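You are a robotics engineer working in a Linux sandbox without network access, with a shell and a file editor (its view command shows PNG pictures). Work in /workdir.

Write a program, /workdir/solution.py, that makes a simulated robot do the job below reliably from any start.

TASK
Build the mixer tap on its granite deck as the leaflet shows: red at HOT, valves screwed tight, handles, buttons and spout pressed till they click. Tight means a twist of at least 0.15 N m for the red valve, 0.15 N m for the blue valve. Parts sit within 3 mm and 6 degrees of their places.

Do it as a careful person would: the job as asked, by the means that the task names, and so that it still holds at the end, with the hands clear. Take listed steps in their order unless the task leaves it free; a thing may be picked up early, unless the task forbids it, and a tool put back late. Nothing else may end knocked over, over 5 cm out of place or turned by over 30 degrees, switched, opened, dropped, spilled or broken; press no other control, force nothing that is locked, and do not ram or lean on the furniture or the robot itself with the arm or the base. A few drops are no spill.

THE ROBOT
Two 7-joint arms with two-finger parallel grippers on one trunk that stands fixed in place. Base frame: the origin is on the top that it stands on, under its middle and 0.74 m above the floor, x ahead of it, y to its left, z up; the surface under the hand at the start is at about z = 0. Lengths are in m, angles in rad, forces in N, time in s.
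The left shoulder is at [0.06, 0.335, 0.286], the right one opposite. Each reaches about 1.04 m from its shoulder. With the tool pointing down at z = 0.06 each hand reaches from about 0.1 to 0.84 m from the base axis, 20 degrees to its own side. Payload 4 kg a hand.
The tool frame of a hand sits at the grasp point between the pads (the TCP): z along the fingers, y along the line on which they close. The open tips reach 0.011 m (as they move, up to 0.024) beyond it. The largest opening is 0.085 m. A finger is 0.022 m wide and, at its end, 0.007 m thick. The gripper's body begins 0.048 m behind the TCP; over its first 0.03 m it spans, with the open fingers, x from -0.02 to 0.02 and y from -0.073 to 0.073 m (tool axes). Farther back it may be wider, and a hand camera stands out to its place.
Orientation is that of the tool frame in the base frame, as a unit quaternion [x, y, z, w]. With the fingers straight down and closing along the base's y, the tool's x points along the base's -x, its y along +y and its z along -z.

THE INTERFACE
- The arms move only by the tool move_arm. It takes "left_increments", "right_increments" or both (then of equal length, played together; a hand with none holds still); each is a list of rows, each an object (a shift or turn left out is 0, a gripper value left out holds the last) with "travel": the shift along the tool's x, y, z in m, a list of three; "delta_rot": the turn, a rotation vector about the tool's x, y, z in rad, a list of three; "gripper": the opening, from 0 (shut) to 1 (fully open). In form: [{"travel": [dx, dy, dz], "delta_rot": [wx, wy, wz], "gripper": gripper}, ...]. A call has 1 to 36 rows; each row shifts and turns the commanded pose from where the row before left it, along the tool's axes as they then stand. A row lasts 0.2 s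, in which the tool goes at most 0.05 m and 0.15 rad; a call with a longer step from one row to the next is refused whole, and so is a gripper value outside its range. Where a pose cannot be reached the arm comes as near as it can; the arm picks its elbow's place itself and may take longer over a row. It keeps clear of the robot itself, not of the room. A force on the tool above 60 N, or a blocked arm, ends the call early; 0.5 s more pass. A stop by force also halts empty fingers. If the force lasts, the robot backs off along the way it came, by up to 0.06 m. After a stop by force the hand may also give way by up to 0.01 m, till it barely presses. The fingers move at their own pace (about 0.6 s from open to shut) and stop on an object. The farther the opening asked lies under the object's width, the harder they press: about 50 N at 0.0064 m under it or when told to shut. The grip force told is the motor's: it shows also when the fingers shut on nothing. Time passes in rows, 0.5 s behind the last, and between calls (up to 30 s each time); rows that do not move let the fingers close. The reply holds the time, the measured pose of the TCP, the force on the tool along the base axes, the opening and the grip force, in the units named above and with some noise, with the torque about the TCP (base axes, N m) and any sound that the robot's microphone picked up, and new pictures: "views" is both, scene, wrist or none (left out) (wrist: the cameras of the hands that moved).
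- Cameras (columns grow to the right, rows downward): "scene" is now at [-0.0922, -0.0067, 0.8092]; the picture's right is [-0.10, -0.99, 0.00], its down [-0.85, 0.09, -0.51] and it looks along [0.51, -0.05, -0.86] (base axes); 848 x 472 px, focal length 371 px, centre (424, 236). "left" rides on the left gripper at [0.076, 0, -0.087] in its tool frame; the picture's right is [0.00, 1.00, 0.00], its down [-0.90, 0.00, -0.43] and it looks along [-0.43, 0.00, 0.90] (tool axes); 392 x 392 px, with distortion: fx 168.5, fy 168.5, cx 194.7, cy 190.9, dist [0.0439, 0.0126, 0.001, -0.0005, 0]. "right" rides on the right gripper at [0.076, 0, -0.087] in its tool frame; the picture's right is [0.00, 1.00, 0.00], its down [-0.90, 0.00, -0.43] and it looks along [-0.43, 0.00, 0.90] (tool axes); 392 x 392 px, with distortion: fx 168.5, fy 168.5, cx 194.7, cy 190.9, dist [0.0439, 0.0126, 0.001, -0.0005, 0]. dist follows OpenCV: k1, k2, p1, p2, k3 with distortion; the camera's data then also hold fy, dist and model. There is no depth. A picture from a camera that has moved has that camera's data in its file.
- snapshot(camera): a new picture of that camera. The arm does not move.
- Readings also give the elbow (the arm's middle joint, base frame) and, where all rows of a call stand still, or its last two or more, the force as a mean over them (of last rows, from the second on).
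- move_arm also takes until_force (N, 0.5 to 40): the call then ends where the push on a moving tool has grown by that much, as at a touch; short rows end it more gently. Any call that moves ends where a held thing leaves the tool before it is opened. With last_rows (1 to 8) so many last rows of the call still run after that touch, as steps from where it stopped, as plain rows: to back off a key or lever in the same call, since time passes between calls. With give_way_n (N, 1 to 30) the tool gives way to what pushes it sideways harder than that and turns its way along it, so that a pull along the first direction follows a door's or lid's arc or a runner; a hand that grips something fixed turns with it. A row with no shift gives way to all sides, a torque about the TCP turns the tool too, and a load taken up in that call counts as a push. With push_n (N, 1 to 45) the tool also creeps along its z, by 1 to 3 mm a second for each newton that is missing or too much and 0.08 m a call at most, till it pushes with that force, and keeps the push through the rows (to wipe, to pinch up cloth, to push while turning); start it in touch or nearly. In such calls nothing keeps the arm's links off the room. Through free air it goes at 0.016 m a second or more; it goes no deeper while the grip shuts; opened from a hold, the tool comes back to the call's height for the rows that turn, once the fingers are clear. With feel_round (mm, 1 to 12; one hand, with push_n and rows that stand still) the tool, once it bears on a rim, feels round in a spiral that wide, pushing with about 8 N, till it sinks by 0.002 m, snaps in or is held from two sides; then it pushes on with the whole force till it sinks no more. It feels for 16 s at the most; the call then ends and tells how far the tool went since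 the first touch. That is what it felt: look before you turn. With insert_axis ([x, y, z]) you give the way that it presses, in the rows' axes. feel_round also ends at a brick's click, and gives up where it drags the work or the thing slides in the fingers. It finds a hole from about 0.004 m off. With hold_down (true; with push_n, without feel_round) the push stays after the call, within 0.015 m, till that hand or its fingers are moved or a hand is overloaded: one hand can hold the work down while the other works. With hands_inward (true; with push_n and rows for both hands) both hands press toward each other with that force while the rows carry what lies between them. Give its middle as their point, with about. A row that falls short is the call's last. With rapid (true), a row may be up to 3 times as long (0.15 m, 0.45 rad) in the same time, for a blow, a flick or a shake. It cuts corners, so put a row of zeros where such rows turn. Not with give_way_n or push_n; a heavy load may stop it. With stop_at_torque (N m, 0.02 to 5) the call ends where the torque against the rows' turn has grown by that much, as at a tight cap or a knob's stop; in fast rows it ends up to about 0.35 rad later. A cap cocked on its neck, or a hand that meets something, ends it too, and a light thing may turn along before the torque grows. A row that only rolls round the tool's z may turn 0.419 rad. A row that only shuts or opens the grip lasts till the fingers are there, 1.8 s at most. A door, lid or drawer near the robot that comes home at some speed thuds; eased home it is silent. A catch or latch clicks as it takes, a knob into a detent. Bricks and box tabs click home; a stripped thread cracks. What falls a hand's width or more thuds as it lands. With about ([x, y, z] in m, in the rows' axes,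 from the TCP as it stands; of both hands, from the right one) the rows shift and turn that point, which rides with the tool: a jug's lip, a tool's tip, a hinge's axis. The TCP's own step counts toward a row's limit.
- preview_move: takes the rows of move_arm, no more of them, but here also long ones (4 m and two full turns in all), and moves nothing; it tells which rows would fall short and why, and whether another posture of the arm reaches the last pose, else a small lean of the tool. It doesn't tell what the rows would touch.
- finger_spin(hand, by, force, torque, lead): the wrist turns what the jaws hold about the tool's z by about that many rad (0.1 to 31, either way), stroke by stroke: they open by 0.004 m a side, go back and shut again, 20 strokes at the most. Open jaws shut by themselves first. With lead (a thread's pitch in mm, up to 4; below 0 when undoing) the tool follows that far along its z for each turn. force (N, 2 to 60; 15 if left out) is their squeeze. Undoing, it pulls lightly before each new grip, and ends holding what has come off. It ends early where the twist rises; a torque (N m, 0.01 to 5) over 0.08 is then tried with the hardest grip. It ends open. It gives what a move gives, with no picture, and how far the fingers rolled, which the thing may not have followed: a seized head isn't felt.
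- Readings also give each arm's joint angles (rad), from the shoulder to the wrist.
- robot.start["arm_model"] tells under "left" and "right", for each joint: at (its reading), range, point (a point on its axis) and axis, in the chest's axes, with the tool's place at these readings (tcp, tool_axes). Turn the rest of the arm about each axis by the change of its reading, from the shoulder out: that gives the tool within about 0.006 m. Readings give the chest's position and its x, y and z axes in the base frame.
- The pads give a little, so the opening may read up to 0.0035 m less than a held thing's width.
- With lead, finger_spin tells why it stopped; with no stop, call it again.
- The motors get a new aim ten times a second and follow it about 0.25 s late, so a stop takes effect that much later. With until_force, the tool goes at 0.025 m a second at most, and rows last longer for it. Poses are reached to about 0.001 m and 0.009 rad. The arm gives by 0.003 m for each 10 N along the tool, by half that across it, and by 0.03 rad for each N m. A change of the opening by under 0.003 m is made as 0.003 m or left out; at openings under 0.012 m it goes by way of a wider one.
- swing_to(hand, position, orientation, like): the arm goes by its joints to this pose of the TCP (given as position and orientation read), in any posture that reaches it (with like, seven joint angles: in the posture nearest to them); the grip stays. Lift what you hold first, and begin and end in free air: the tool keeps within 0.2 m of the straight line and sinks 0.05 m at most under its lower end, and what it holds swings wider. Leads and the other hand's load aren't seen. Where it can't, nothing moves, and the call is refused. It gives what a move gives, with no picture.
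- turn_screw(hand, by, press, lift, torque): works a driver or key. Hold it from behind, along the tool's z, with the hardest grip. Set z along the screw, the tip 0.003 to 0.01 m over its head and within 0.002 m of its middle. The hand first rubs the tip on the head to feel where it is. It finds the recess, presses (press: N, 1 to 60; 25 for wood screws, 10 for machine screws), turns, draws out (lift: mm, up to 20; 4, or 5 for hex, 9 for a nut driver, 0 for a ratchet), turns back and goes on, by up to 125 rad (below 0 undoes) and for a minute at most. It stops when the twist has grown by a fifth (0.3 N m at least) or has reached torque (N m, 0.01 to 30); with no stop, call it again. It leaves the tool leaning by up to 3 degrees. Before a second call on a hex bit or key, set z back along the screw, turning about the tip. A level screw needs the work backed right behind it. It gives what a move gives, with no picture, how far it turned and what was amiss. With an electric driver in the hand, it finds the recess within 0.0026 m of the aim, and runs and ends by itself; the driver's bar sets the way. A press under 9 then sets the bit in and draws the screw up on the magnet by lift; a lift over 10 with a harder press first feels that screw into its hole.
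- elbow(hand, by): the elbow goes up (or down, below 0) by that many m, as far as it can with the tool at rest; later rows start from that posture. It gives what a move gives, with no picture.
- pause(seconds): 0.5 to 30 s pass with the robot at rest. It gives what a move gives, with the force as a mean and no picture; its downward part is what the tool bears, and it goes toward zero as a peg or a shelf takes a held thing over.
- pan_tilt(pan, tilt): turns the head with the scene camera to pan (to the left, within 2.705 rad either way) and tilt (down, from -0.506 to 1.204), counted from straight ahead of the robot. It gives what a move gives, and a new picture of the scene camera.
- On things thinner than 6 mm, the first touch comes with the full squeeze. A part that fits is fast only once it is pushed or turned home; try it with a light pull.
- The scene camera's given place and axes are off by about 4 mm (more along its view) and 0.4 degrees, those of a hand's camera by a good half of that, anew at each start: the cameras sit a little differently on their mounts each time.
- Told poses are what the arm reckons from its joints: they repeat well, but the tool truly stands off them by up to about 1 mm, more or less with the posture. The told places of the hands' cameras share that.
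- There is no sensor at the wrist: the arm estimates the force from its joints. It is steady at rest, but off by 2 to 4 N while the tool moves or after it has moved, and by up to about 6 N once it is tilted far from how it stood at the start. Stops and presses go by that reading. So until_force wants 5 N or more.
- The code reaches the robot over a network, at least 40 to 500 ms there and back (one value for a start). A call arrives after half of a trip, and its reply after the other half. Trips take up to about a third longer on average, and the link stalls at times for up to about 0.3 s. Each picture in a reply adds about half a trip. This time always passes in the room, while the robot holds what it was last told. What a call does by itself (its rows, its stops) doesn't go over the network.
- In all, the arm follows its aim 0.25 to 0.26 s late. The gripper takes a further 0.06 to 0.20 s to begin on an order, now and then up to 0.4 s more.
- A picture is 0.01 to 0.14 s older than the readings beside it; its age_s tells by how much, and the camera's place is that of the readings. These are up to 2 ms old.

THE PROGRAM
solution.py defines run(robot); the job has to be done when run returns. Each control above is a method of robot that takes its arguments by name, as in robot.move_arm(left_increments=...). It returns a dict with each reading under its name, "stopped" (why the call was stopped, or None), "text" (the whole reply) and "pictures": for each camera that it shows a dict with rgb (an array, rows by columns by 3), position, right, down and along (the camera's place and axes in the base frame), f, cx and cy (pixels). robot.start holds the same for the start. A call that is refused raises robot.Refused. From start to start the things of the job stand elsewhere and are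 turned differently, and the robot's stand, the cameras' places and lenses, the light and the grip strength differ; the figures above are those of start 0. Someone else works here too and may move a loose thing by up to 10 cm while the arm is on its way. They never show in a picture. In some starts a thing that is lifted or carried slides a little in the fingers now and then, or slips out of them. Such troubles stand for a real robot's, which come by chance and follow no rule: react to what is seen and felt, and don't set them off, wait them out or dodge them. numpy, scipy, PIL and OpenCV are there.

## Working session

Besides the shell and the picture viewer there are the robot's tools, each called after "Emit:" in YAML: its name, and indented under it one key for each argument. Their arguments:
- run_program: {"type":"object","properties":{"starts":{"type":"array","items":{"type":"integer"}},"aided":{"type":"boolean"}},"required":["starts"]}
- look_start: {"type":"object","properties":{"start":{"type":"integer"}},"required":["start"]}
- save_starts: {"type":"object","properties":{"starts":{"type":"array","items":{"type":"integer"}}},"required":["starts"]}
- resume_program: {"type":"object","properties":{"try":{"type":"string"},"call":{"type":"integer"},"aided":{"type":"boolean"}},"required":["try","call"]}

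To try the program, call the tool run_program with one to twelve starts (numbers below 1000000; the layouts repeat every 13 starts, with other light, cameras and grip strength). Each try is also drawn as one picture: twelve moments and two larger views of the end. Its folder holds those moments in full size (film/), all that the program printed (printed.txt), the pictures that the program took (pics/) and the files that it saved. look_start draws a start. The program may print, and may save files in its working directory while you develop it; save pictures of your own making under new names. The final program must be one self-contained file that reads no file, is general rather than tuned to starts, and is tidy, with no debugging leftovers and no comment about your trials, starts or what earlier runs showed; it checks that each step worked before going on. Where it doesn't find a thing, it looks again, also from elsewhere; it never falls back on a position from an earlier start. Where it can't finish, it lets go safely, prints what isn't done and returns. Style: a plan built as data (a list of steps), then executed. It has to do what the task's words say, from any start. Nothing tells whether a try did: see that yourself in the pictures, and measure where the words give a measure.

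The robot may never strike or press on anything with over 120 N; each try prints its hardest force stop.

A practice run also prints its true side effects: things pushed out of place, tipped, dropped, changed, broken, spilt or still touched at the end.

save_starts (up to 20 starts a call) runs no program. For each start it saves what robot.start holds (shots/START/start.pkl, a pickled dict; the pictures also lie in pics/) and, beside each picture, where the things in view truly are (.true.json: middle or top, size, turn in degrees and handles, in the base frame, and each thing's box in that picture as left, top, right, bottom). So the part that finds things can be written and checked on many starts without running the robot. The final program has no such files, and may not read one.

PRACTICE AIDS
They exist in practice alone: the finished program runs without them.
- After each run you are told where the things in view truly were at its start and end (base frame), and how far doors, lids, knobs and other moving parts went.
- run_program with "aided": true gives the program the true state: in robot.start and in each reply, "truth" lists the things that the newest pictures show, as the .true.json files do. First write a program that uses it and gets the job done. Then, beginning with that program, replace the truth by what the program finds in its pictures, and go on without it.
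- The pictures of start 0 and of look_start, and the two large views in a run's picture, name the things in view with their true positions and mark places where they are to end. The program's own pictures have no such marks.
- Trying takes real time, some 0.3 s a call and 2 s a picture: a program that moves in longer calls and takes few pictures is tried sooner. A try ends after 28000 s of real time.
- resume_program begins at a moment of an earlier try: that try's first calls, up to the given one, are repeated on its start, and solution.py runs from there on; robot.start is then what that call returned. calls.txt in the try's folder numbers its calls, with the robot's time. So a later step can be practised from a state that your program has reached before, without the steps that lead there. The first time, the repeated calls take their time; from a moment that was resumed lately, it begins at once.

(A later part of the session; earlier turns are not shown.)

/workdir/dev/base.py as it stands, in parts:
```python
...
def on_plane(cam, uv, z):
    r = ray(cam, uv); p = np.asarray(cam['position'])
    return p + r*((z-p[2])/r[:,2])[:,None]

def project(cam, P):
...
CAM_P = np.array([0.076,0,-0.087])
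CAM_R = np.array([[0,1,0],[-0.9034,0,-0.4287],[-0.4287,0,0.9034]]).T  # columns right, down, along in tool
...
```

Emit:
run_program:
  starts: [3,8]
  aided: true

```text
start 3: the program ran to its end; ended at 93 s after 45 calls; force stops 0; side effects: none; picture: runs/005_start3/film.png
truly, at the start (base frame, m): granite tap deck middle [0.454, -0.142, 0.062], turned 125.0 degrees; cover plate middle [0.74, -0.372, 0.022], turned -138.0 degrees; flat rosette middle [0.737, -0.2, 0.014], turned 132.0 degrees; bell shroud middle [0.395, 0.12, 0.024], turned 131.0 degrees; spline sleeve middle [0.35, 0.171, 0.017], turned 131.0 degrees; flat rosette middle [0.681, -0.25, 0.014], turned 132.0 degrees; bell shroud middle [0.342, 0.074, 0.024], turned 131.0 degrees; spline sleeve middle [0.305, 0.131, 0.017], turned 131.0 degrees; tall spout collar middle [0.627, -0.312, 0.024], turned 132.0 degrees; spout bush middle [0.598, -0.385, 0.014], turned 132.0 degrees; red valve middle [0.727, -0.297, 0.04], turned 132.0 degrees; cross handle middle [0.28, 0.03, 0.026], turned 131.0 degrees; red button middle [0.262, 0.18, 0.018], turned 131.0 degrees; blue valve middle [0.779, -0.251, 0.04], turned 132.0 degrees; cross handle middle [0.22, -0.023, 0.026], turned 131.0 degrees; blue button middle [0.305, 0.218, 0.018], turned 131.0 degrees
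truly, at the end (base frame, m): granite tap deck middle [0.454, -0.142, 0.062], turned 125.0 degrees; cover plate middle [0.74, -0.372, 0.022], turned -138.0 degrees; flat rosette middle [0.737, -0.2, 0.014], turned 132.0 degrees; bell shroud middle [0.395, 0.12, 0.024], turned 131.0 degrees; spline sleeve middle [0.35, 0.171, 0.017], turned 131.0 degrees; flat rosette middle [0.681, -0.25, 0.014], turned 132.0 degrees; bell shroud middle [0.342, 0.074, 0.024], turned 131.0 degrees; spline sleeve middle [0.305, 0.131, 0.017], turned 131.0 degrees; tall spout collar middle [0.627, -0.312, 0.024], turned 132.0 degrees; spout bush middle [0.598, -0.385, 0.014], turned 132.0 degrees; red valve middle [0.727, -0.297, 0.04], turned 132.0 degrees; cross handle middle [0.28, 0.03, 0.026], turned 131.0 degrees; red button middle [0.262, 0.18, 0.018], turned 131.0 degrees; blue valve middle [0.779, -0.251, 0.04], turned 132.0 degrees; cross handle middle [0.22, -0.023, 0.026], turned 131.0 degrees; blue button middle [0.305, 0.218, 0.018], turned 131.0 degrees
] w 0.0851 0.0
65.5 left go [ 465.9 -132.9  149.5] err [-0.4  0.5 -0.5] [-1.  2. -2.] J [0.867, 0.857, 0.04, 1.044, -0.03, 1.241, -1.445] F [-0.3, 0.2, -2.1] T [-0.01, -0.07, 0.05] w 0.0851 0.0
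66.9 left pause [ 466.  -132.9  149.5] err [-0.3  0.5 -0.5] [-1.  2. -1.] J [0.867, 0.857, 0.04, 1.044, -0.03, 1.241, -1.443] F [-0.3, 0.2, -2.1] T [0.0, -0.06, 0.05] w 0.0851 0.0
70.5 left go [414.7 -59.2 149.9] err [ 0.   0.5 -0.1] [3. 1. 0.] J [0.609, 0.691, -0.382, 1.443, 0.278, 1.058, -0.089] F [0.9, -2.1, -2.1] T [0.25, 0.12, 0.0] w 0.0851 0.0
71.9 left pause [414.7 -59.3 149.9] err [ 0.   0.4 -0.1] [3. 1. 0.] J [0.609, 0.691, -0.382, 1.443, 0.278, 1.058, -0.089] F [0.9, -2.1, -2.1] T [0.26, 0.13, 0.0] w 0.0851 0.0
74.3 left go [ 517.8 -206.8  149.2] err [-0.1  0.3 -0.8] [3. 1. 0.] J [0.822, 1.208, -0.314, 0.316, 0.295, 1.632, 0.042] F [-0.4, 0.7, -2.4] T [-0.14, 0.02, -0.02] w 0.0851 0.0
75.8 left pause [ 517.7 -206.7  149.4] err [-0.2  0.4 -0.6] [3. 1. 0.] J [0.822, 1.206, -0.314, 0.316, 0.295, 1.63, 0.042] F [-0.4, 0.6, -2.4] T [-0.13, 0.03, -0.02] w 0.0851 0.0
77.7 left go [ 466.  -133.3  189.4] err [-0.3  0.1 -0.6] [3. 1. 0.] J [0.707, 0.855, -0.349, 0.967, 0.269, 1.356, -0.04] F [0.9, -1.2, -1.9] T [0.19, 0.29, -0.13] w 0.0851 0.0
79.1 left pause [ 465.5 -132.8  189.5] err [-0.8  0.6 -0.5] [3. 1. 0.] J [0.707, 0.853, -0.349, 0.969, 0.269, 1.356, -0.04] F [0.9, -2.0, -1.7] T [0.32, 0.34, -0.12] w 0.0851 0.0
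80.8 left go [ 454.2 -141.9  164.4] err [ 0.2  0.1 -0.6] [ 5. -2.  2.] J [0.935, 0.866, -0.201, 1.044, 0.471, 1.309, -0.248] F [-0.9, -0.9, -1.4] T [0.16, 0.11, -0.05] w 0.0851 0.1
83.1 left go [ 453.4 -141.7  164.6] err [-0.6  0.3 -0.4] [ 4. -0.  4.] J [0.543, 0.941, -0.478, 0.958, 0.089, 1.335, 0.096] F [0.2, -0.7, -2.5] T [0.08, 0.07, -0.09] w 0.0851 0.1
85.2 left go [ 453.7 -141.5  164.6] err [-0.3  0.5 -0.4] [-0. -4.  5.] J [0.644, 0.684, -0.367, 1.449, 0.307, 0.763, -0.129] F [0.2, -0.6, -3.3] T [0.07, 0.04, 0.01] w 0.0851 0.0
87.8 left go [ 453.6 -141.9  164.6] err [-0.4  0.1 -0.4] [-1. -2.  1.] J [0.869, 1.208, -0.122, 0.288, 0.131, 1.948, 0.063] F [0.8, -1.3, -0.4] T [0.27, 0.18, -0.06] w 0.0851 0.1
89.5 left go [ 453.7 -141.9  299.8] err [-0.3  0.1 -0.2] [-0. -4.  3.] J [0.826, 0.813, -0.155, 0.656, 0.115, 1.682, 0.044] F [0.2, 0.3, -2.1] T [0.06, 0.14, 0.02] w 0.0851 0.1
93.0 left go [400.6 360.2 360.5] err [0.6 0.2 0.5] [-2.  3.  5.] J [-0.185, 0.077, -0.099, 1.607, 0.005, 1.461, 2.032] F [0.5, -1.6, -1.8] T [0.2, 0.35, -0.06] w 0.0851 0.0

start 8: the program ran to its end; ended at 98 s after 45 calls; force stops 0; side effects: none; picture: runs/005_start8/film.png
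truly, at the start (base frame, m): granite tap deck middle [0.487, -0.025, 0.062], turned 85.0 degrees; cover plate middle [0.421, -0.403, 0.022], turned -178.0 degrees; flat rosette middle [0.528, -0.268, 0.014], turned 92.0 degrees; bell shroud middle [0.566, 0.216, 0.024], turned 92.0 degrees; spline sleeve middle [0.563, 0.284, 0.017], turned 92.0 degrees; flat rosette middle [0.453, -0.271, 0.014], turned 92.0 degrees; bell shroud middle [0.496, 0.214, 0.024], turned 92.0 degrees; spline sleeve middle [0.503, 0.282, 0.017], turned 92.0 degrees; tall spout collar middle [0.372, -0.285, 0.024], turned 92.0 degrees; spout bush middle [0.303, -0.322, 0.014], turned 92.0 degrees; red valve middle [0.459, -0.336, 0.04], turned 92.0 degrees; cross handle middle [0.42, 0.219, 0.026], turned 92.0 degrees; red button middle [0.501, 0.347, 0.018], turned 92.0 degrees; blue valve middle [0.529, -0.334, 0.04], turned 92.0 degrees; cross handle middle [0.34, 0.216, 0.026], turned 92.0 degrees; blue button middle [0.558, 0.349, 0.018], turned 92.0 degrees
truly, at the end (base frame, m): granite tap deck middle [0.487, -0.025, 0.062], turned 85.0 degrees; cover plate middle [0.421, -0.403, 0.022], turned -178.0 degrees; flat rosette middle [0.528, -0.268, 0.014], turned 92.0 degrees; bell shroud middle [0.566, 0.216, 0.024], turned 92.0 degrees; spline sleeve middle [0.563, 0.284, 0.017], turned 92.0 degrees; flat rosette middle [0.453, -0.271, 0.014], turned 92.0 degrees; bell shroud middle [0.496, 0.214, 0.024], turned 92.0 degrees; spline sleeve middle [0.503, 0.282, 0.017], turned 92.0 degrees; tall spout collar middle [0.372, -0.285, 0.024], turned 92.0 degrees; spout bush middle [0.303, -0.322, 0.014], turned 92.0 degrees; red valve middle [0.459, -0.336, 0.04], turned 92.0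 degrees; cross handle middle [0.42, 0.219, 0.026], turned 92.0 degrees; red button middle [0.501, 0.347, 0.018], turned 92.0 degrees; blue valve middle [0.529, -0.334, 0.04], turned 92.0 degrees; cross handle middle [0.34, 0.216, 0.026], turned 92.0 degrees; blue button middle [0.558, 0.349, 0.018], turned 92.0 degrees
0.0
70.3 left go [502.3 -26.2 149.8] err [ 0.4  0.1 -0.2] [ 0.  2. -0.] J [-1.934, -1.197, -1.585, 1.253, -1.211, 1.67, 0.15] F [-0.1, 0.5, -0.2] T [-0.05, -0.13, -0.05] w 0.0851 0.0
71.8 left pause [502.3 -26.2 149.9] err [ 0.4  0.1 -0.1] [0. 2. 2.] J [-1.934, -1.197, -1.585, 1.253, -1.211, 1.67, 0.152] F [-0.2, 0.4, -0.3] T [-0.03, -0.12, -0.05] w 0.0851 0.1
75.4 left go [509.7  63.8 150.2] err [-0.1  0.4  0.2] [-2. -4. -1.] J [-2.014, -1.038, -1.761, 1.438, -1.011, 1.477, 1.888] F [0.7, -0.6, -0.4] T [0.14, 0.1, 0.19] w 0.0851 0.0
76.9 left pause [509.8  63.9 150.1] err [0.  0.5 0.1] [-2. -4. -1.] J [-2.014, -1.038, -1.761, 1.436, -1.011, 1.477, 1.888] F [1.0, -0.5, -0.3] T [0.12, 0.12, 0.19] w 0.0851 0.0
79.1 left go [ 493.7 -115.9  149.5] err [-0.4  0.1 -0.5] [-2. -4. -1.] J [-1.95, -1.154, -1.813, 0.977, -1.091, 1.62, 1.401] F [-0.2, 1.4, -0.2] T [-0.09, 0.0, 0.03] w 0.0851 0.1
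80.6 left pause [ 493.9 -115.6  149.6] err [-0.2  0.4 -0.4] [-2. -4. -1.] J [-1.95, -1.154, -1.813, 0.977, -1.089, 1.618, 1.403] F [-0.3, 1.2, -0.5] T [-0.07, -0.02, 0.02] w 0.0851 0.1
82.5 left go [501.5 -25.8 189.6] err [-0.4  0.5 -0.4] [ 1. -1. -1.] J [-1.96, -1.04, -1.758, 1.194, -1.011, 1.606, 1.628] F [-0.1, 0.6, -0.8] T [-0.18, 0.28, 0.05] w 0.0851 0.0
83.9 left pause [501.4 -26.  189.4] err [-0.5  0.3 -0.6] [ 1. -1. -1.] J [-1.96, -1.042, -1.759, 1.192, -1.011, 1.606, 1.628] F [0.0, 0.9, -0.8] T [-0.22, 0.32, 0.04] w 0.0851 0.1
85.8 left go [486.1 -24.7 164.8] err [-0.9  0.3 -0.2] [4. 1. 1.] J [-1.662, -1.059, -1.63, 1.599, -1.117, 1.206, 1.758] F [-1.2, 0.2, -0.3] T [0.12, -0.22, 0.08] w 0.0851 0.0
88.1 left go [486.8 -24.7 164. ] err [-0.2  0.3 -1. ] [ 2. -2.  3.] J [-2.173, -1.127, -1.915, 0.927, -1.025, 1.883, 1.543] F [0.4, -0.2, 0.5] T [0.04, 0.23, 0.1] w 0.0851 0.1
90.4 left go [486.7 -24.9 164.1] err [-0.3  0.1 -0.9] [-3. -3. -0.] J [-2.002, -0.955, -1.861, 1.492, -1.206, 1.475, 1.897] F [-0.7, 0.1, 0.9] T [0.07, -0.03, 0.17] w 0.0851 0.2
92.8 left go [487.  -24.9 164.3] err [ 0.   0.1 -0.7] [-1. -3. -1.] J [-1.899, -1.178, -1.721, 1.033, -0.855, 1.686, 1.463] F [1.3, 0.3, -1.2] T [0.04, 0.34, 0.29] w 0.0851 0.1
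94.7 left go [486.9 -24.7 299.5] err [-0.1  0.3 -0.5] [-3.  0.  2.] J [-1.99, -0.901, -1.735, 1.0, -0.918, 1.805, 1.529] F [-0.1, -0.1, -0.4] T [-0.13, 0.04, -0.14] w 0.0851 0.1
97.7 left go [399.2 359.8 360.2] err [-0.8 -0.2  0.2] [ 2.  1. -4.] J [-2.135, -0.387, -1.525, 1.592, -0.389, 1.569, 2.55] F [1.7, -1.2, -0.5] T [0.23, 0.44, 0.12] w 0.0851 0.1
```

```bash
cd /workdir; cat > dev/cal0.py <<'EOF'
import sys; sys.path.insert(0,'dev')
from base import *
from scipy.optimize import least_squares
np.set_printoptions(precision=2,suppress=True,linewidth=200)
def toolpose(l):
    h=l['cam']; return np.array(l['read'][h+'_position']), Rot.from_quat(l['read'][h+'_orientation']).as_matrix()
def toolpose_cam(l):
    c=l['pic']; Rc=np.stack([c['right'],c['down'],c['along']],1); R=Rot.from_matrix(Rc@CAM_R.T).as_matrix()
    return c['position']-R@CAM_P, R
def mk(l,x,tp):
    p,R=tp(l); c=dict(l['pic'])
    Rc=R@Rot.from_rotvec(x[3:6]).as_matrix()@Rot.from_matrix(CAM_R).as_matrix()
    c['position']=p+R@(CAM_P+x[:3]); c['right'],c['down'],c['along']=Rc.T
    return c
def rect(c,o,u,v,z,res=0.0006,W=0.28,H=0.16):
    gu,gv=np.meshgrid(np.arange(-H/2,H/2,res),np.arange(-W/2,W/2,res),indexing='ij')
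    P=o+gu[...,None]*u+gv[...,None]*v; P[...,2]=z
    uv=project(c,P).astype(np.float32)
    g=cv2.cvtColor(c['rgb'],cv2.COLOR_RGB2GRAY).astype(np.float32)
    im=cv2.remap(g,uv[...,0],uv[...,1],cv2.INTER_CUBIC)
    ok=(uv[...,0]>3)&(uv[...,0]<388)&(uv[...,1]>3)&(uv[...,1]<210)
    return im,ok,P
def calib(L,o,a,tp,z0=0.075,verbose=True,fixz=False):
    u=np.array([np.cos(a),np.sin(a),0]); v=np.array([-np.sin(a),np.cos(a),0])
    x=np.zeros(7); x[6]=z0
    for it,rad in enumerate((14,4,3)):
        cs=[mk(l,x,tp) for l in L]
        rs=[rect(c,o,u,v,x[6]) for c in cs]
        rs=[(cv2.GaussianBlur(im,(0,0),1.2)-cv2.GaussianBlur(im,(0,0),5),ok,P) for im,ok,P in rs]
        M=[]; hs=14
        for i in range(len(L)):
          for j in range(i):
            A,oa,P=rs[i];B,ob,_=rs[j]; n=0; UA=[];UB=[]
            for r in range(hs+rad+1,A.shape[0]-hs-rad-1,22):
                for q in range(hs+rad+1,A.shape[1]-hs-rad-1,22):
                    if not(oa[r-hs:r+hs+1,q-hs:q+hs+1].all() and ob[r-hs:r+hs+1,q-hs:q+hs+1].all()): continue
                    s=cv2.matchTemplate(B[r-hs-rad:r+hs+rad+1,q-hs-rad:q+hs+rad+1],A[r-hs:r+hs+1,q-hs:q+hs+1],cv2.TM_CCOEFF_NORMED)
                    k,m=np.unravel_index(s.argmax(),s.shape)
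                    if s[k,m]<0.8 or k in(0,2*rad) or m in(0,2*rad): continue
                    dk=0.5*(s[k-1,m]-s[k+1,m])/(s[k-1,m]-2*s[k,m]+s[k+1,m]); dm=0.5*(s[k,m-1]-s[k,m+1])/(s[k,m-1]-2*s[k,m]+s[k,m+1])
                    UA.append(P[r,q]); UB.append(P[r,q]+0.0006*((k+dk-rad)*u+(m+dm-rad)*v))
            if len(UA)>3:
                def loc(c,U): 
                    d=np.array(U)-c['position']; return d@np.stack([c['right'],c['down'],c['along']],1)
                M.append((i,j,loc(cs[i],UA),loc(cs[j],UB)))
        def hit(c,d,z):
            r=d@np.stack([c['right'],c['down'],c['along']]); return c['position']+r*((z-c['position'][2])/r[:,2])[:,None]
        def res(x,split=False):
            cs=[mk(l,x,tp) for l in L]
            out=[(hit(cs[i],a_,x[6])-hit(cs[j],b_,x[6]))[:,:2]*1000 for i,j,a_,b_ in M]
            return out if split else np.concatenate([np.concatenate(out).ravel(),[(x[6]-z0)*1e6*fixz]])
        x=least_squares(res,x,loss='soft_l1',f_scale=0.2,x_scale=1e-3).x
        r=res(x)
    print('x mm/mrad',x*1000,'n',len(r),'rms',r.std(),'med',np.median(abs(r)))
    if verbose:
        out=res(x,True); per=np.zeros((len(L),3))
        for (i,j,_,_),e in zip(M,out):
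            m=np.median(e,0); per[i]+=[*m,1]; per[j]+=[*(-m),1]
        print((per[:,:2]/per[:,2:]).T)
    return x
if __name__=='__main__':
  for run in ('005_start3','005_start8'):
    LL=pickle.load(open(f'runs/{run}/log.pkl','rb'))
    d=[t for t in LL[0]['read']['truth'] if 'deck' in t['name']][0]
    for h in ('right','left'):
        L=[l for l in LL if l['cam']==h]
        print(run,h, 'told cam - tool(base):'); print(np.array([(toolpose_cam(l)[0]-toolpose(l)[0])*1000 for l in L]).T)
        for tp in (toolpose,toolpose_cam):
            calib(L,np.array(d['centre']),np.radians(d['yaw']-90),tp)
EOF
python3 dev/cal0.py
```

```text
005_start3 right told cam - tool(base):
[[-1.37 -1.57 -1.09 -1.27 -1.96 -1.54 -1.29 -1.26 -1.09 -1.33 -1.16 -1.05]
 [-0.13 -0.16 -0.01 -0.37 -0.26  0.15 -0.27  0.04 -0.06 -0.15 -0.21 -0.18]
 [ 0.09  0.19  0.36  0.36  0.36  0.41  0.22  0.43  0.3   0.13  0.23  0.41]]
x mm/mrad [ 2.78 -1.5  -4.54 -2.89 -6.39 -0.04 72.78] n 10029 rms 0.19369638418962232 med 0.11249887663700164
[[-0.12  0.04  0.06  0.09  0.07 -0.08 -0.03  0.18 -0.04  0.13  0.03 -0.35]
 [ 0.    0.08  0.17  0.03  0.05 -0.32  0.    0.06 -0.07  0.   -0.04  0.01]]
x mm/mrad [ 3.13 -1.48 -4.91 -2.26 -5.39  0.13 73.13] n 9993 rms 0.17857261752740983 med 0.097145437257945
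[[-0.07 -0.28  0.08  0.28 -0.13 -0.09 -0.09  0.05  0.06  0.12  0.06 -0.01]
 [-0.01  0.03  0.   -0.05  0.06 -0.06 -0.11  0.09 -0.07  0.05 -0.01  0.07]]
005_start3 left told cam - tool(base):
[[-0.55 -0.92 -0.19 -0.71 -0.37 -0.58 -0.63 -0.53 -0.79 -0.71 -0.77 -0.74]
 [-0.48 -0.23  0.22 -0.56 -0.79 -0.2  -0.03  0.28  0.26 -0.35 -0.24 -0.21]
 [ 0.02 -0.26 -0.22 -0.53 -0.46 -0.3  -0.3  -0.09 -0.27 -0.23 -0.38  0.12]]
x mm/mrad [-1.88  0.27 -1.05 -2.97 -2.85  1.74 72.97] n 10237 rms 0.2297960796151859 med 0.13200460131401748
[[ 0.16  0.13 -0.08  0.11 -0.02 -0.09  0.17 -0.46  0.02  0.09  0.06 -0.08]
 [ 0.09 -0.07 -0.13 -0.02 -0.1   0.14  0.14 -0.13 -0.1   0.11 -0.05  0.15]]
x mm/mrad [-1.55 -0.   -1.62 -2.21 -1.1   0.23 73.03] n 10253 rms 0.225269402825865 med 0.15585016389274564
[[ 0.04 -0.23  0.23  0.09  0.    0.35  0.05 -0.26 -0.22  0.13 -0.05 -0.09]
 [-0.11 -0.19 -0.03 -0.03  0.13  0.08 -0.09  0.24  0.12 -0.12 -0.04  0.04]]
005_start8 right told cam - tool(base):
[[ 0.11  0.25  0.39 -0.11 -0.11  0.11  0.24  0.28  0.14  0.07  0.37  0.12]
 [ 0.82  0.73  0.8   1.13  1.51  1.01  0.96  1.01  0.97  0.91  0.79  0.99]
 [ 0.3   0.8   0.54  0.85  0.65  0.33  0.48  0.63  0.44  0.43  0.26  0.64]]
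x mm/mrad [-0.18 -0.58 -2.01 -0.67 -3.33  0.46 72.43] n 9711 rms 0.20820510608552975 med 0.1418200370518763
[[ 0.01  0.14  0.04  0.19  0.02  0.08  0.04  0.    0.08 -0.22 -0.33 -0.06]
 [ 0.05  0.07  0.16  0.04  0.03 -0.19  0.02 -0.24  0.11 -0.02  0.11 -0.16]]
x mm/mrad [ 0.02 -0.6  -1.98 -1.57 -1.27  0.54 72.93] n 9529 rms 0.1608175609602278 med 0.10046634527177689
[[-0.04  0.17 -0.04 -0.04  0.09 -0.09  0.11  0.   -0.04 -0.16  0.04  0.  ]
 [ 0.01 -0.19  0.04  0.02 -0.03  0.22  0.13 -0.14  0.11 -0.05 -0.   -0.09]]
005_start8 left told cam - tool(base):
[[-0.25 -0.14 -0.12 -0.7  -1.05 -0.21 -0.54 -0.25 -0.58 -0.4  -0.62 -0.44]
 [ 0.63  0.6   0.56  0.68  0.49  0.57  0.56  0.57  0.64  0.6   0.76  0.68]
 [-0.34 -0.67 -0.71 -0.62 -0.65 -0.5  -0.32 -0.25 -0.44  0.03 -0.43 -0.27]]
x mm/mrad [ 1.91  1.41  1.09  0.49 -6.66 -1.37 74.23] n 9651 rms 0.22881983195522598 med 0.13870741609423032
[[-0.09 -0.35 -0.05 -0.05  0.05  0.04  0.01 -0.02  0.13 -0.07  0.42  0.  ]
 [-0.08  0.03 -0.09 -0.08  0.02  0.18 -0.04  0.03 -0.09  0.15  0.07 -0.09]]
x mm/mrad [ 2.35  1.41  1.04 -1.16 -5.94 -0.54 73.66] n 9705 rms 0.1528509554395011 med 0.09331752911961866
[[ 0.03  0.07 -0.02  0.04 -0.05  0.04  0.05 -0.03 -0.02 -0.1   0.06 -0.07]
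 [-0.09 -0.08 -0.01 -0.03  0.03  0.1   0.06 -0.02 -0.13  0.07  0.11 -0.  ]]
```

```bash
cd /workdir; cat > dev/geo.py <<'EOF'
import sys; sys.path.insert(0,'dev')
from cal0 import *
from scipy.ndimage import map_coordinates, gaussian_filter
from scipy.optimize import minimize
X={'right':np.array([3.13,-1.48,-4.91,-2.26,-5.39,0.13])/1000,'left':np.array([-1.55,0,-1.62,-2.21,-1.1,0.23])/1000}
L=pickle.load(open('runs/004_start3/log.pkl','rb'))
C=[mk(l,X[l['cam']],toolpose_cam) for l in L]
T=L[0]['read']['truth']
def get(n,i=0): return [t for t in T if t['name']==n][i]
def ortho(c,ctr,z,a,half=0.035,res=0.0002):
    u=np.array([np.cos(a),np.sin(a),0]); v=np.array([-np.sin(a),np.cos(a),0])
    gu,gv=np.meshgrid(np.arange(-half,half,res)+res/2,np.arange(-half,half,res)+res/2,indexing='ij')
    P=np.array([ctr[0],ctr[1],z])+gu[...,None]*u+gv[...,None]*v
    uv=project(c,P).astype(np.float32)
    im=cv2.remap(c['rgb'],uv[...,0],uv[...,1],cv2.INTER_CUBIC)[:,:,::-1].copy()
    n=im.shape[0]
    for k in np.arange(-0.1,0.1,0.005):
        p=int(round((k+half)/res-0.5)); w=6 if abs(k*100-round(k*100))<1e-6 else 2
        cv2.line(im,(p,n//2-w),(p,n//2+w),(0,255,0),1); cv2.line(im,(n//2-w,p),(n//2+w,p),(0,255,0),1)
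    return im
if __name__=='__main__':
    rows=[]
    a=np.radians(42)
    for n,i,z,vs in [('flat rosette',1,0.019,(9,10,19,20)),('tall spout collar',0,0.039,(12,13,15,19)),('spout bush',0,0.019,(15,16,17,20)),('red valve',0,0.04,(19,21,22,23)),]:
        rows.append(np.hstack([ortho(C[k],get(n,i)['centre'],z,a) for k in vs]))
    cv2.imwrite('v/a.png',np.vstack(rows)); rows=[]
    a=np.radians(41)
    for n,i,z,vs in [('bell shroud',1,0.039,(25,26,27,28)),('spline sleeve',1,0.025,(25,26,27,28)),('cross handle',0,0.042,(25,26,29,30)),('red button',0,0.026,(25,27,28,33)),]:
        rows.append(np.hstack([ortho(C[k],get(n,i)['centre'],z,a) for k in vs]))
    cv2.imwrite('v/b.png',np.vstack(rows))
EOF
python3 dev/geo.py
```

```text
(no output)
```

View /workdir/v/a.png

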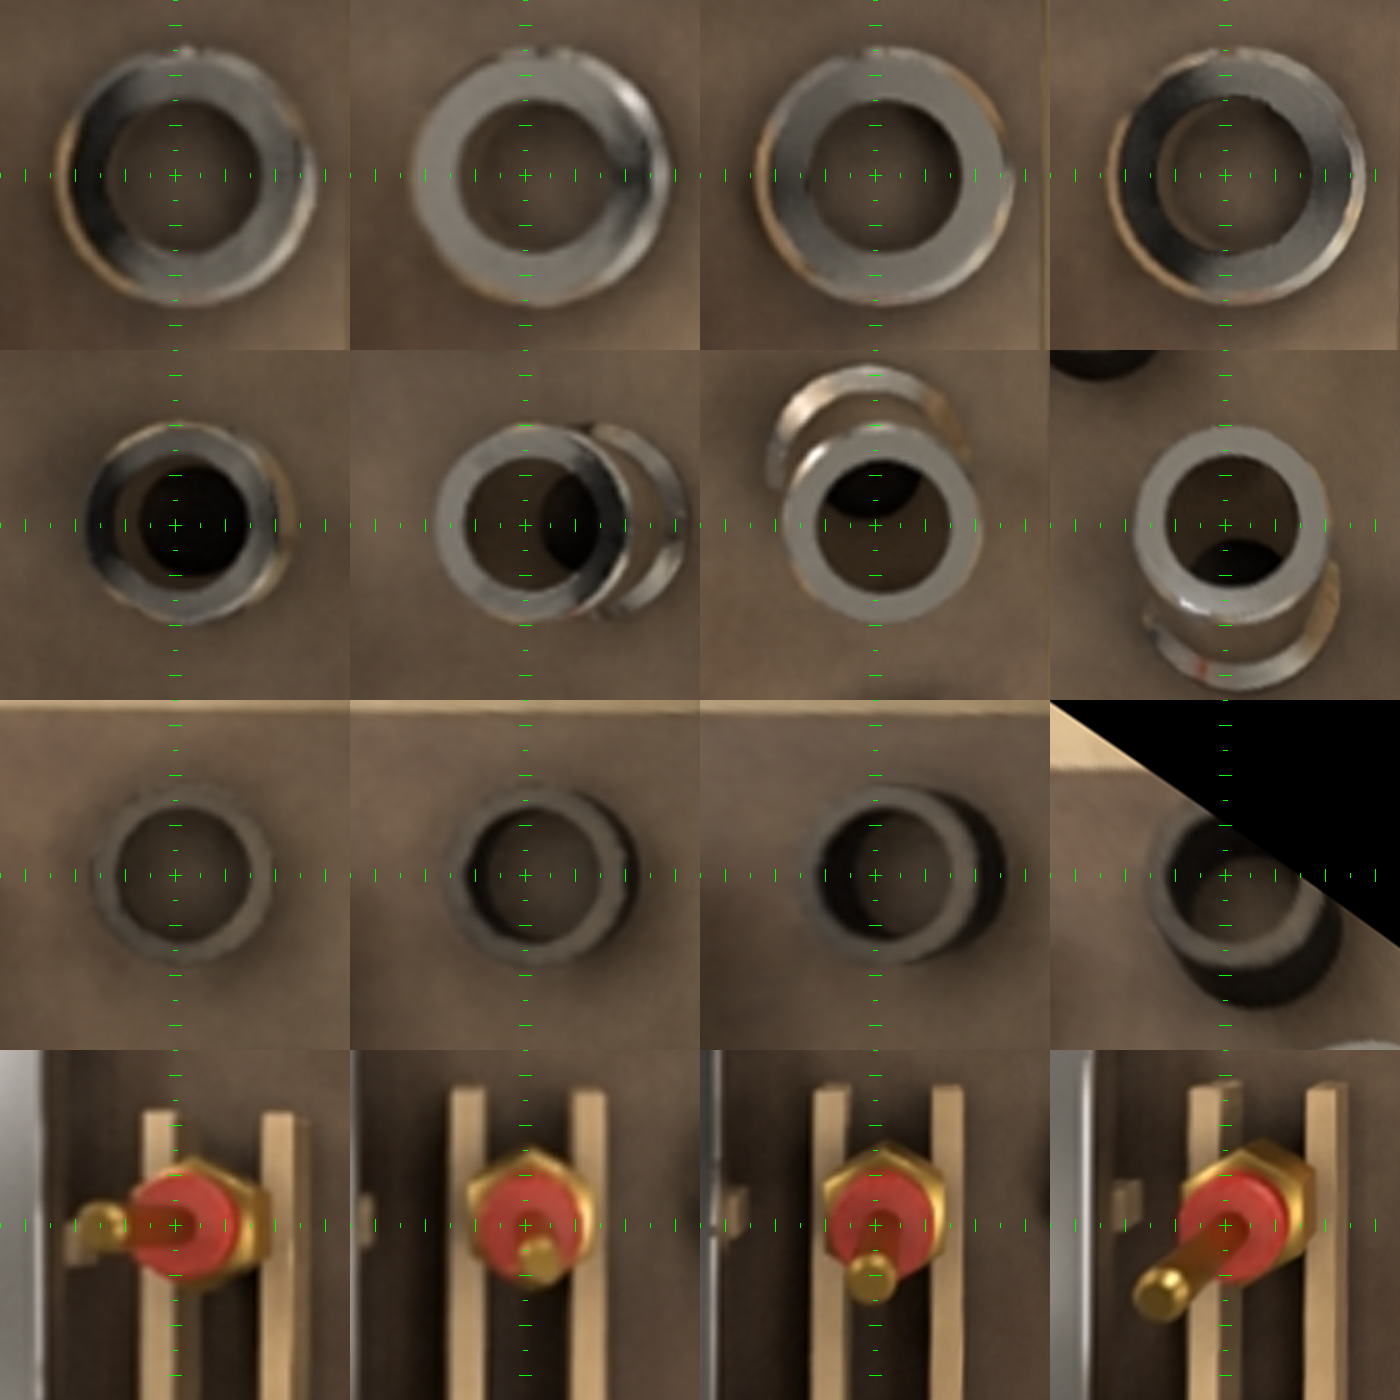

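View /workdir/v/b.png

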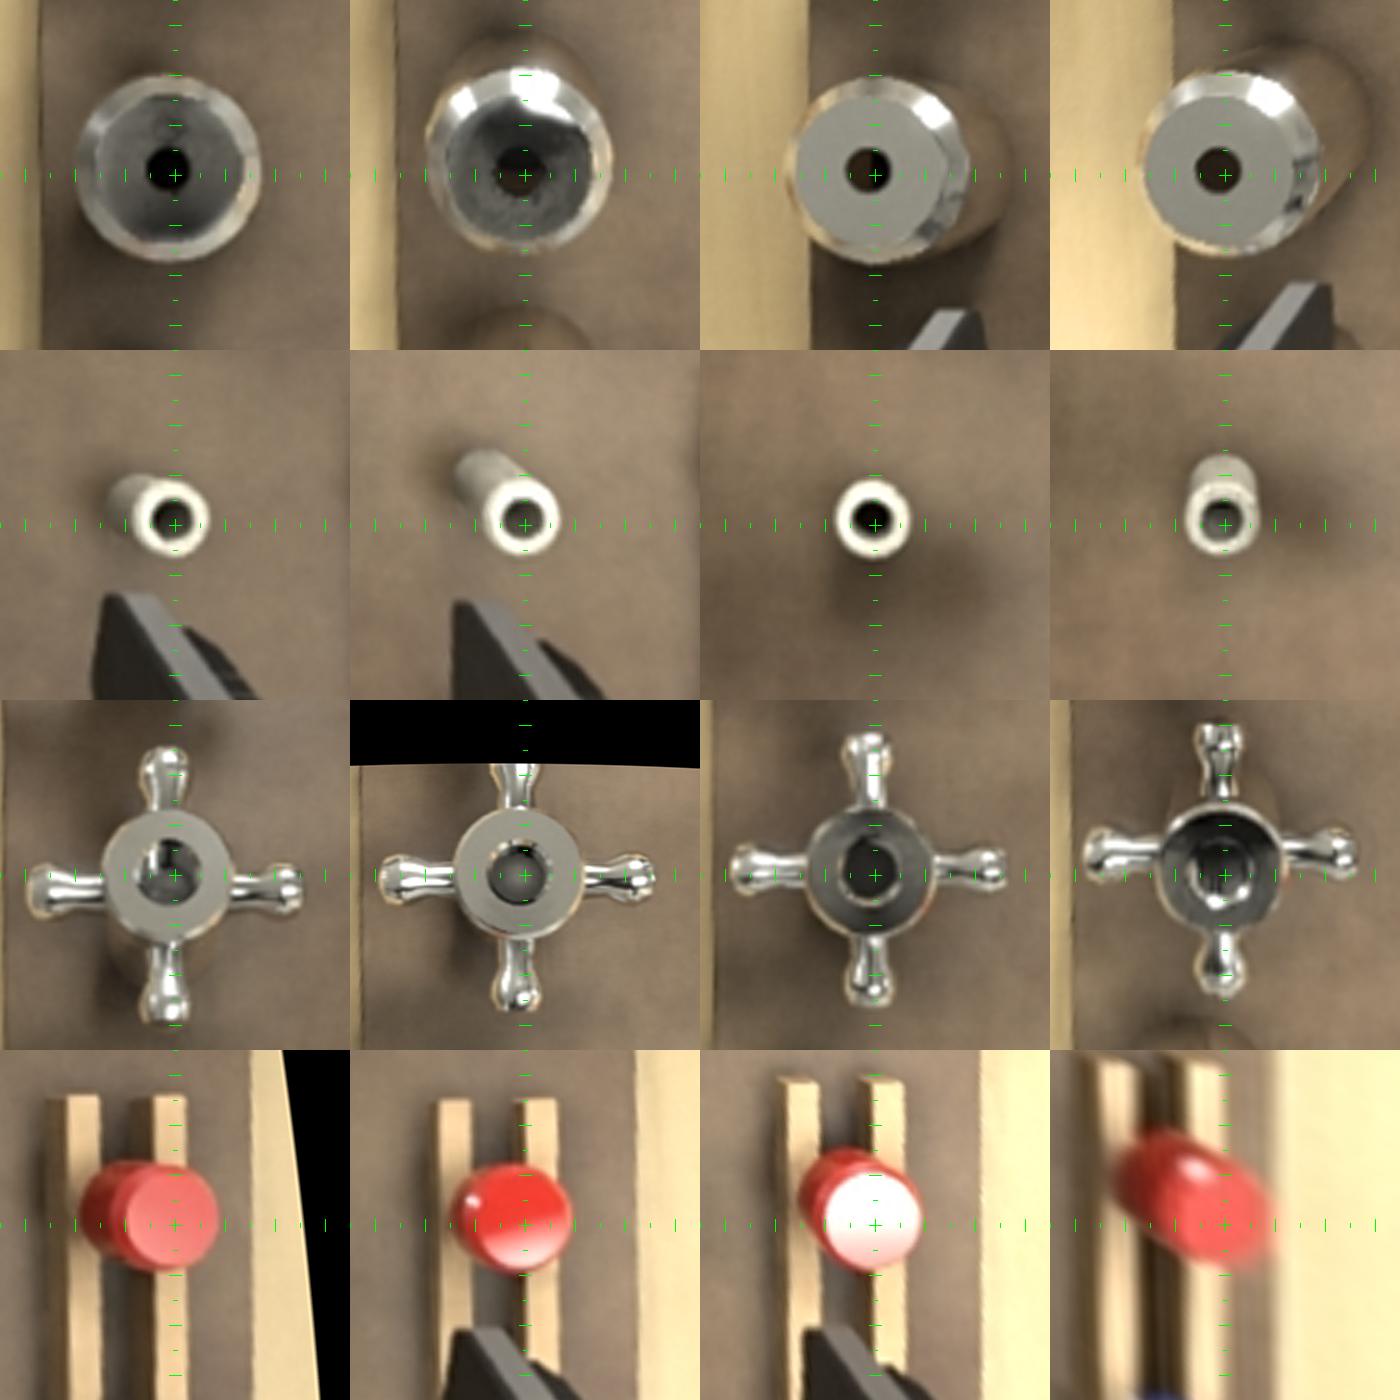

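```bash
cd /workdir; cat > dev/geo2.py <<'EOF'
import sys; sys.path.insert(0,'dev')
from geo import *
def rimpts(c,ctr,r,win=0.0015,n=48):
    th=np.arange(n)*2*np.pi/n; d=np.stack([np.cos(th),np.sin(th),0*th],1)
    s=np.arange(-win,win+1e-9,0.0001)
    P=ctr+d[:,None]*(r+s)[None,:,None]
    uv=project(c,P).astype(np.float32)
    im=cv2.remap(np.sqrt(c['rgb'].astype(np.float32)),uv[...,0],uv[...,1],cv2.INTER_CUBIC)
    from scipy.ndimage import gaussian_filter1d
    g=np.linalg.norm(gaussian_filter1d(im,3,axis=1,order=1,mode='nearest'),axis=2)
    k=g.argmax(1); ok=(k>0)&(k<len(s)-1)&(g.max(1)>0.25*np.percentile(g.max(1),80))
    return uv[np.arange(n),k][ok]
def fit(name,cs,ctr,r,win=0.0015):
    x=np.array([*ctr,r])
    for it in range(5):
        U=[rimpts(c,x[:3],x[3],win if it<2 else 0.001) for c in cs]
        def res(x): return np.concatenate([np.linalg.norm((on_plane(c,u,x[2])-x[:3]),axis=1)-x[3] for c,u in zip(cs,U) if len(u)])*1000
        x=least_squares(res,x,loss='cauchy',f_scale=0.2,x_scale=1e-3).x
    print(name,x*1000,'med',np.median(abs(res(x))).round(2),len(res(x)))
    return x
if __name__=='__main__':
    d=get('granite tap deck'); a=np.radians(35); u=np.array([np.cos(a),np.sin(a),0]); v=np.array([-np.sin(a),np.cos(a),0]); o=np.array(d['centre']); o[2]=0
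    Z=np.array([0,0,1.])
    cv2.imwrite('v/a.png',np.vstack([np.hstack([ortho(C[k],o+0.015*u+y*v,z,a) for k in vs]) for y,z,vs in ((0.09,0.1,(0,1,2,6)),(0,0.123,(2,3,0,4)),(-0.09,0.1,(4,5,2,8)))]+[np.hstack([ortho(C[k],np.array(get('cover plate')['centre'])+y*np.array([np.cos(0.733),np.sin(0.733),0]),0.027,0.733) for k,y in ((21,-0.09),(21,0),(21,0.09),(22,0.09))])]))
    for nm,y,z,r,vs in (('cold in',0.09,0.1,0.0085,(0,1,2,3,6,7)),('cold out',0.09,0.1,0.013,(0,1,2,3,6,7)),('mid in',0,0.123,0.009,(0,2,3,4,5,7,8)),('mid out',0,0.123,0.012,(0,2,3,4,5,7,8)),('hot in',-0.09,0.1,0.0085,(2,3,4,5,8))):
        x=fit(nm,[C[k] for k in vs],o+0.015*u+y*v+z*Z,r,0.002); print('   local',(x[:3]-o)@u*1000,(x[:3]-o)@v*1000)
    def top(n,i,z,dx=0): c=np.array(get(n,i)['centre']); c[2]=z; return c+dx
    off=0.0017*np.array([-0.67,0.74,0]); offl=np.array([0,-0.0015,0])
    fit('ros in',[C[k] for k in (9,10,12,13,18,19,20)],top('flat rosette',1,0.019,off),0.0155)
    fit('col in',[C[k] for k in (9,12,13,15,16,18,19)],top('tall spout collar',0,0.039,off),0.0135)
    fit('col out',[C[k] for k in (9,12,13,15,16,18,19)],top('tall spout collar',0,0.039,off),0.0195)
    fit('bush in',[C[k] for k in (9,15,16,17,18,21)],top('spout bush',0,0.019,off),0.0135)
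    fit('bush out',[C[k] for k in (9,15,16,17,18,21)],top('spout bush',0,0.019,off),0.018)
    fit('valve disc',[C[k] for k in (9,18,19,20,21,22,23)],top('red valve',0,0.04,off),0.0105)
    fit('valve tip',[C[k] for k in (9,18,19,20,21,22,23)],top('red valve',0,0.067,off),0.0035)
    pu=np.array([np.cos(0.733),np.sin(0.733),0])
    for y,r in ((-0.09,0.015),(0,0.013),(0.09,0.015)): fit('plate hole',[C[k] for k in (18,19,21,22,23)],top('cover plate',0,0.027,off+y*pu),r,0.002)
    fit('shroud in',[C[k] for k in (25,26,27,28)],top('bell shroud',1,0.039,offl),0.0047)
    fit('sleeve in',[C[k] for k in (25,26,27,28)],top('spline sleeve',1,0.025,offl),0.004)
    fit('sleeve out',[C[k] for k in (25,26,27,28)],top('spline sleeve',1,0.025,offl),0.0075)
    fit('handle in',[C[k] for k in (25,26,27,29,30)],top('cross handle',0,0.042,offl),0.0063)
    fit('handle out',[C[k] for k in (25,26,27,29,30)],top('cross handle',0,0.042,offl),0.013)
    fit('button',[C[k] for k in (25,26,27,28)],top('red button',0,0.026,offl),0.0095)
EOF
python3 dev/geo2.py
```

```text
cold in [415.33 -59.91 100.93   8.86] med 0.38 211
   local 15.407478778370866 89.421835600777
cold out [416.56 -59.71 100.74  11.48] med 0.38 231
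   local 16.52934356784683 88.88053484082347
mid in [ 467.15 -133.08  123.48    9.1 ] med 0.45 275
   local 15.889205621036268 -0.23041740389644674
mid out [ 468.47 -131.84  122.94   10.85] med 0.42 275
   local 17.679930710496006 0.022877710386376388
hot in [ 520.09 -206.65   98.88   10.1 ] med 0.35 171
   local 17.05795641775134 -90.87125581880919
ros in [ 679.87 -248.24   20.05   15.31] med 0.18 325
col in [ 625.91 -310.94   40.26   13.13] med 0.19 333
col out [ 625.79 -310.85   38.51   19.94] med 0.2 315
bush in [ 596.94 -383.97   18.34   13.37] med 0.2 286
bush out [ 596.86 -383.87   16.78   17.68] med 0.25 168
valve disc [ 726.55 -296.23   40.59   10.96] med 0.35 305
valve tip [ 725.76 -295.76   67.95    4.15] med 0.2 295
plate hole [ 672.18 -430.97   27.44   15.  ] med 0.2 233
plate hole [ 739.43 -371.41   27.18   13.15] med 0.2 240
plate hole [ 806.87 -311.14   27.6    15.05] med 0.2 233
shroud in [342.28  72.33  38.92   4.35] med 0.2 190
sleeve in [304.58 129.97  25.15   3.97] med 0.17 192
sleeve out [304.38 129.88  24.37   7.54] med 0.11 192
handle in [280.32  28.88  40.25   5.65] med 0.29 228
handle out [280.66  28.53  40.52  13.35] med 0.21 221
button [261.65 178.55  26.64   9.44] med 0.19 176
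```

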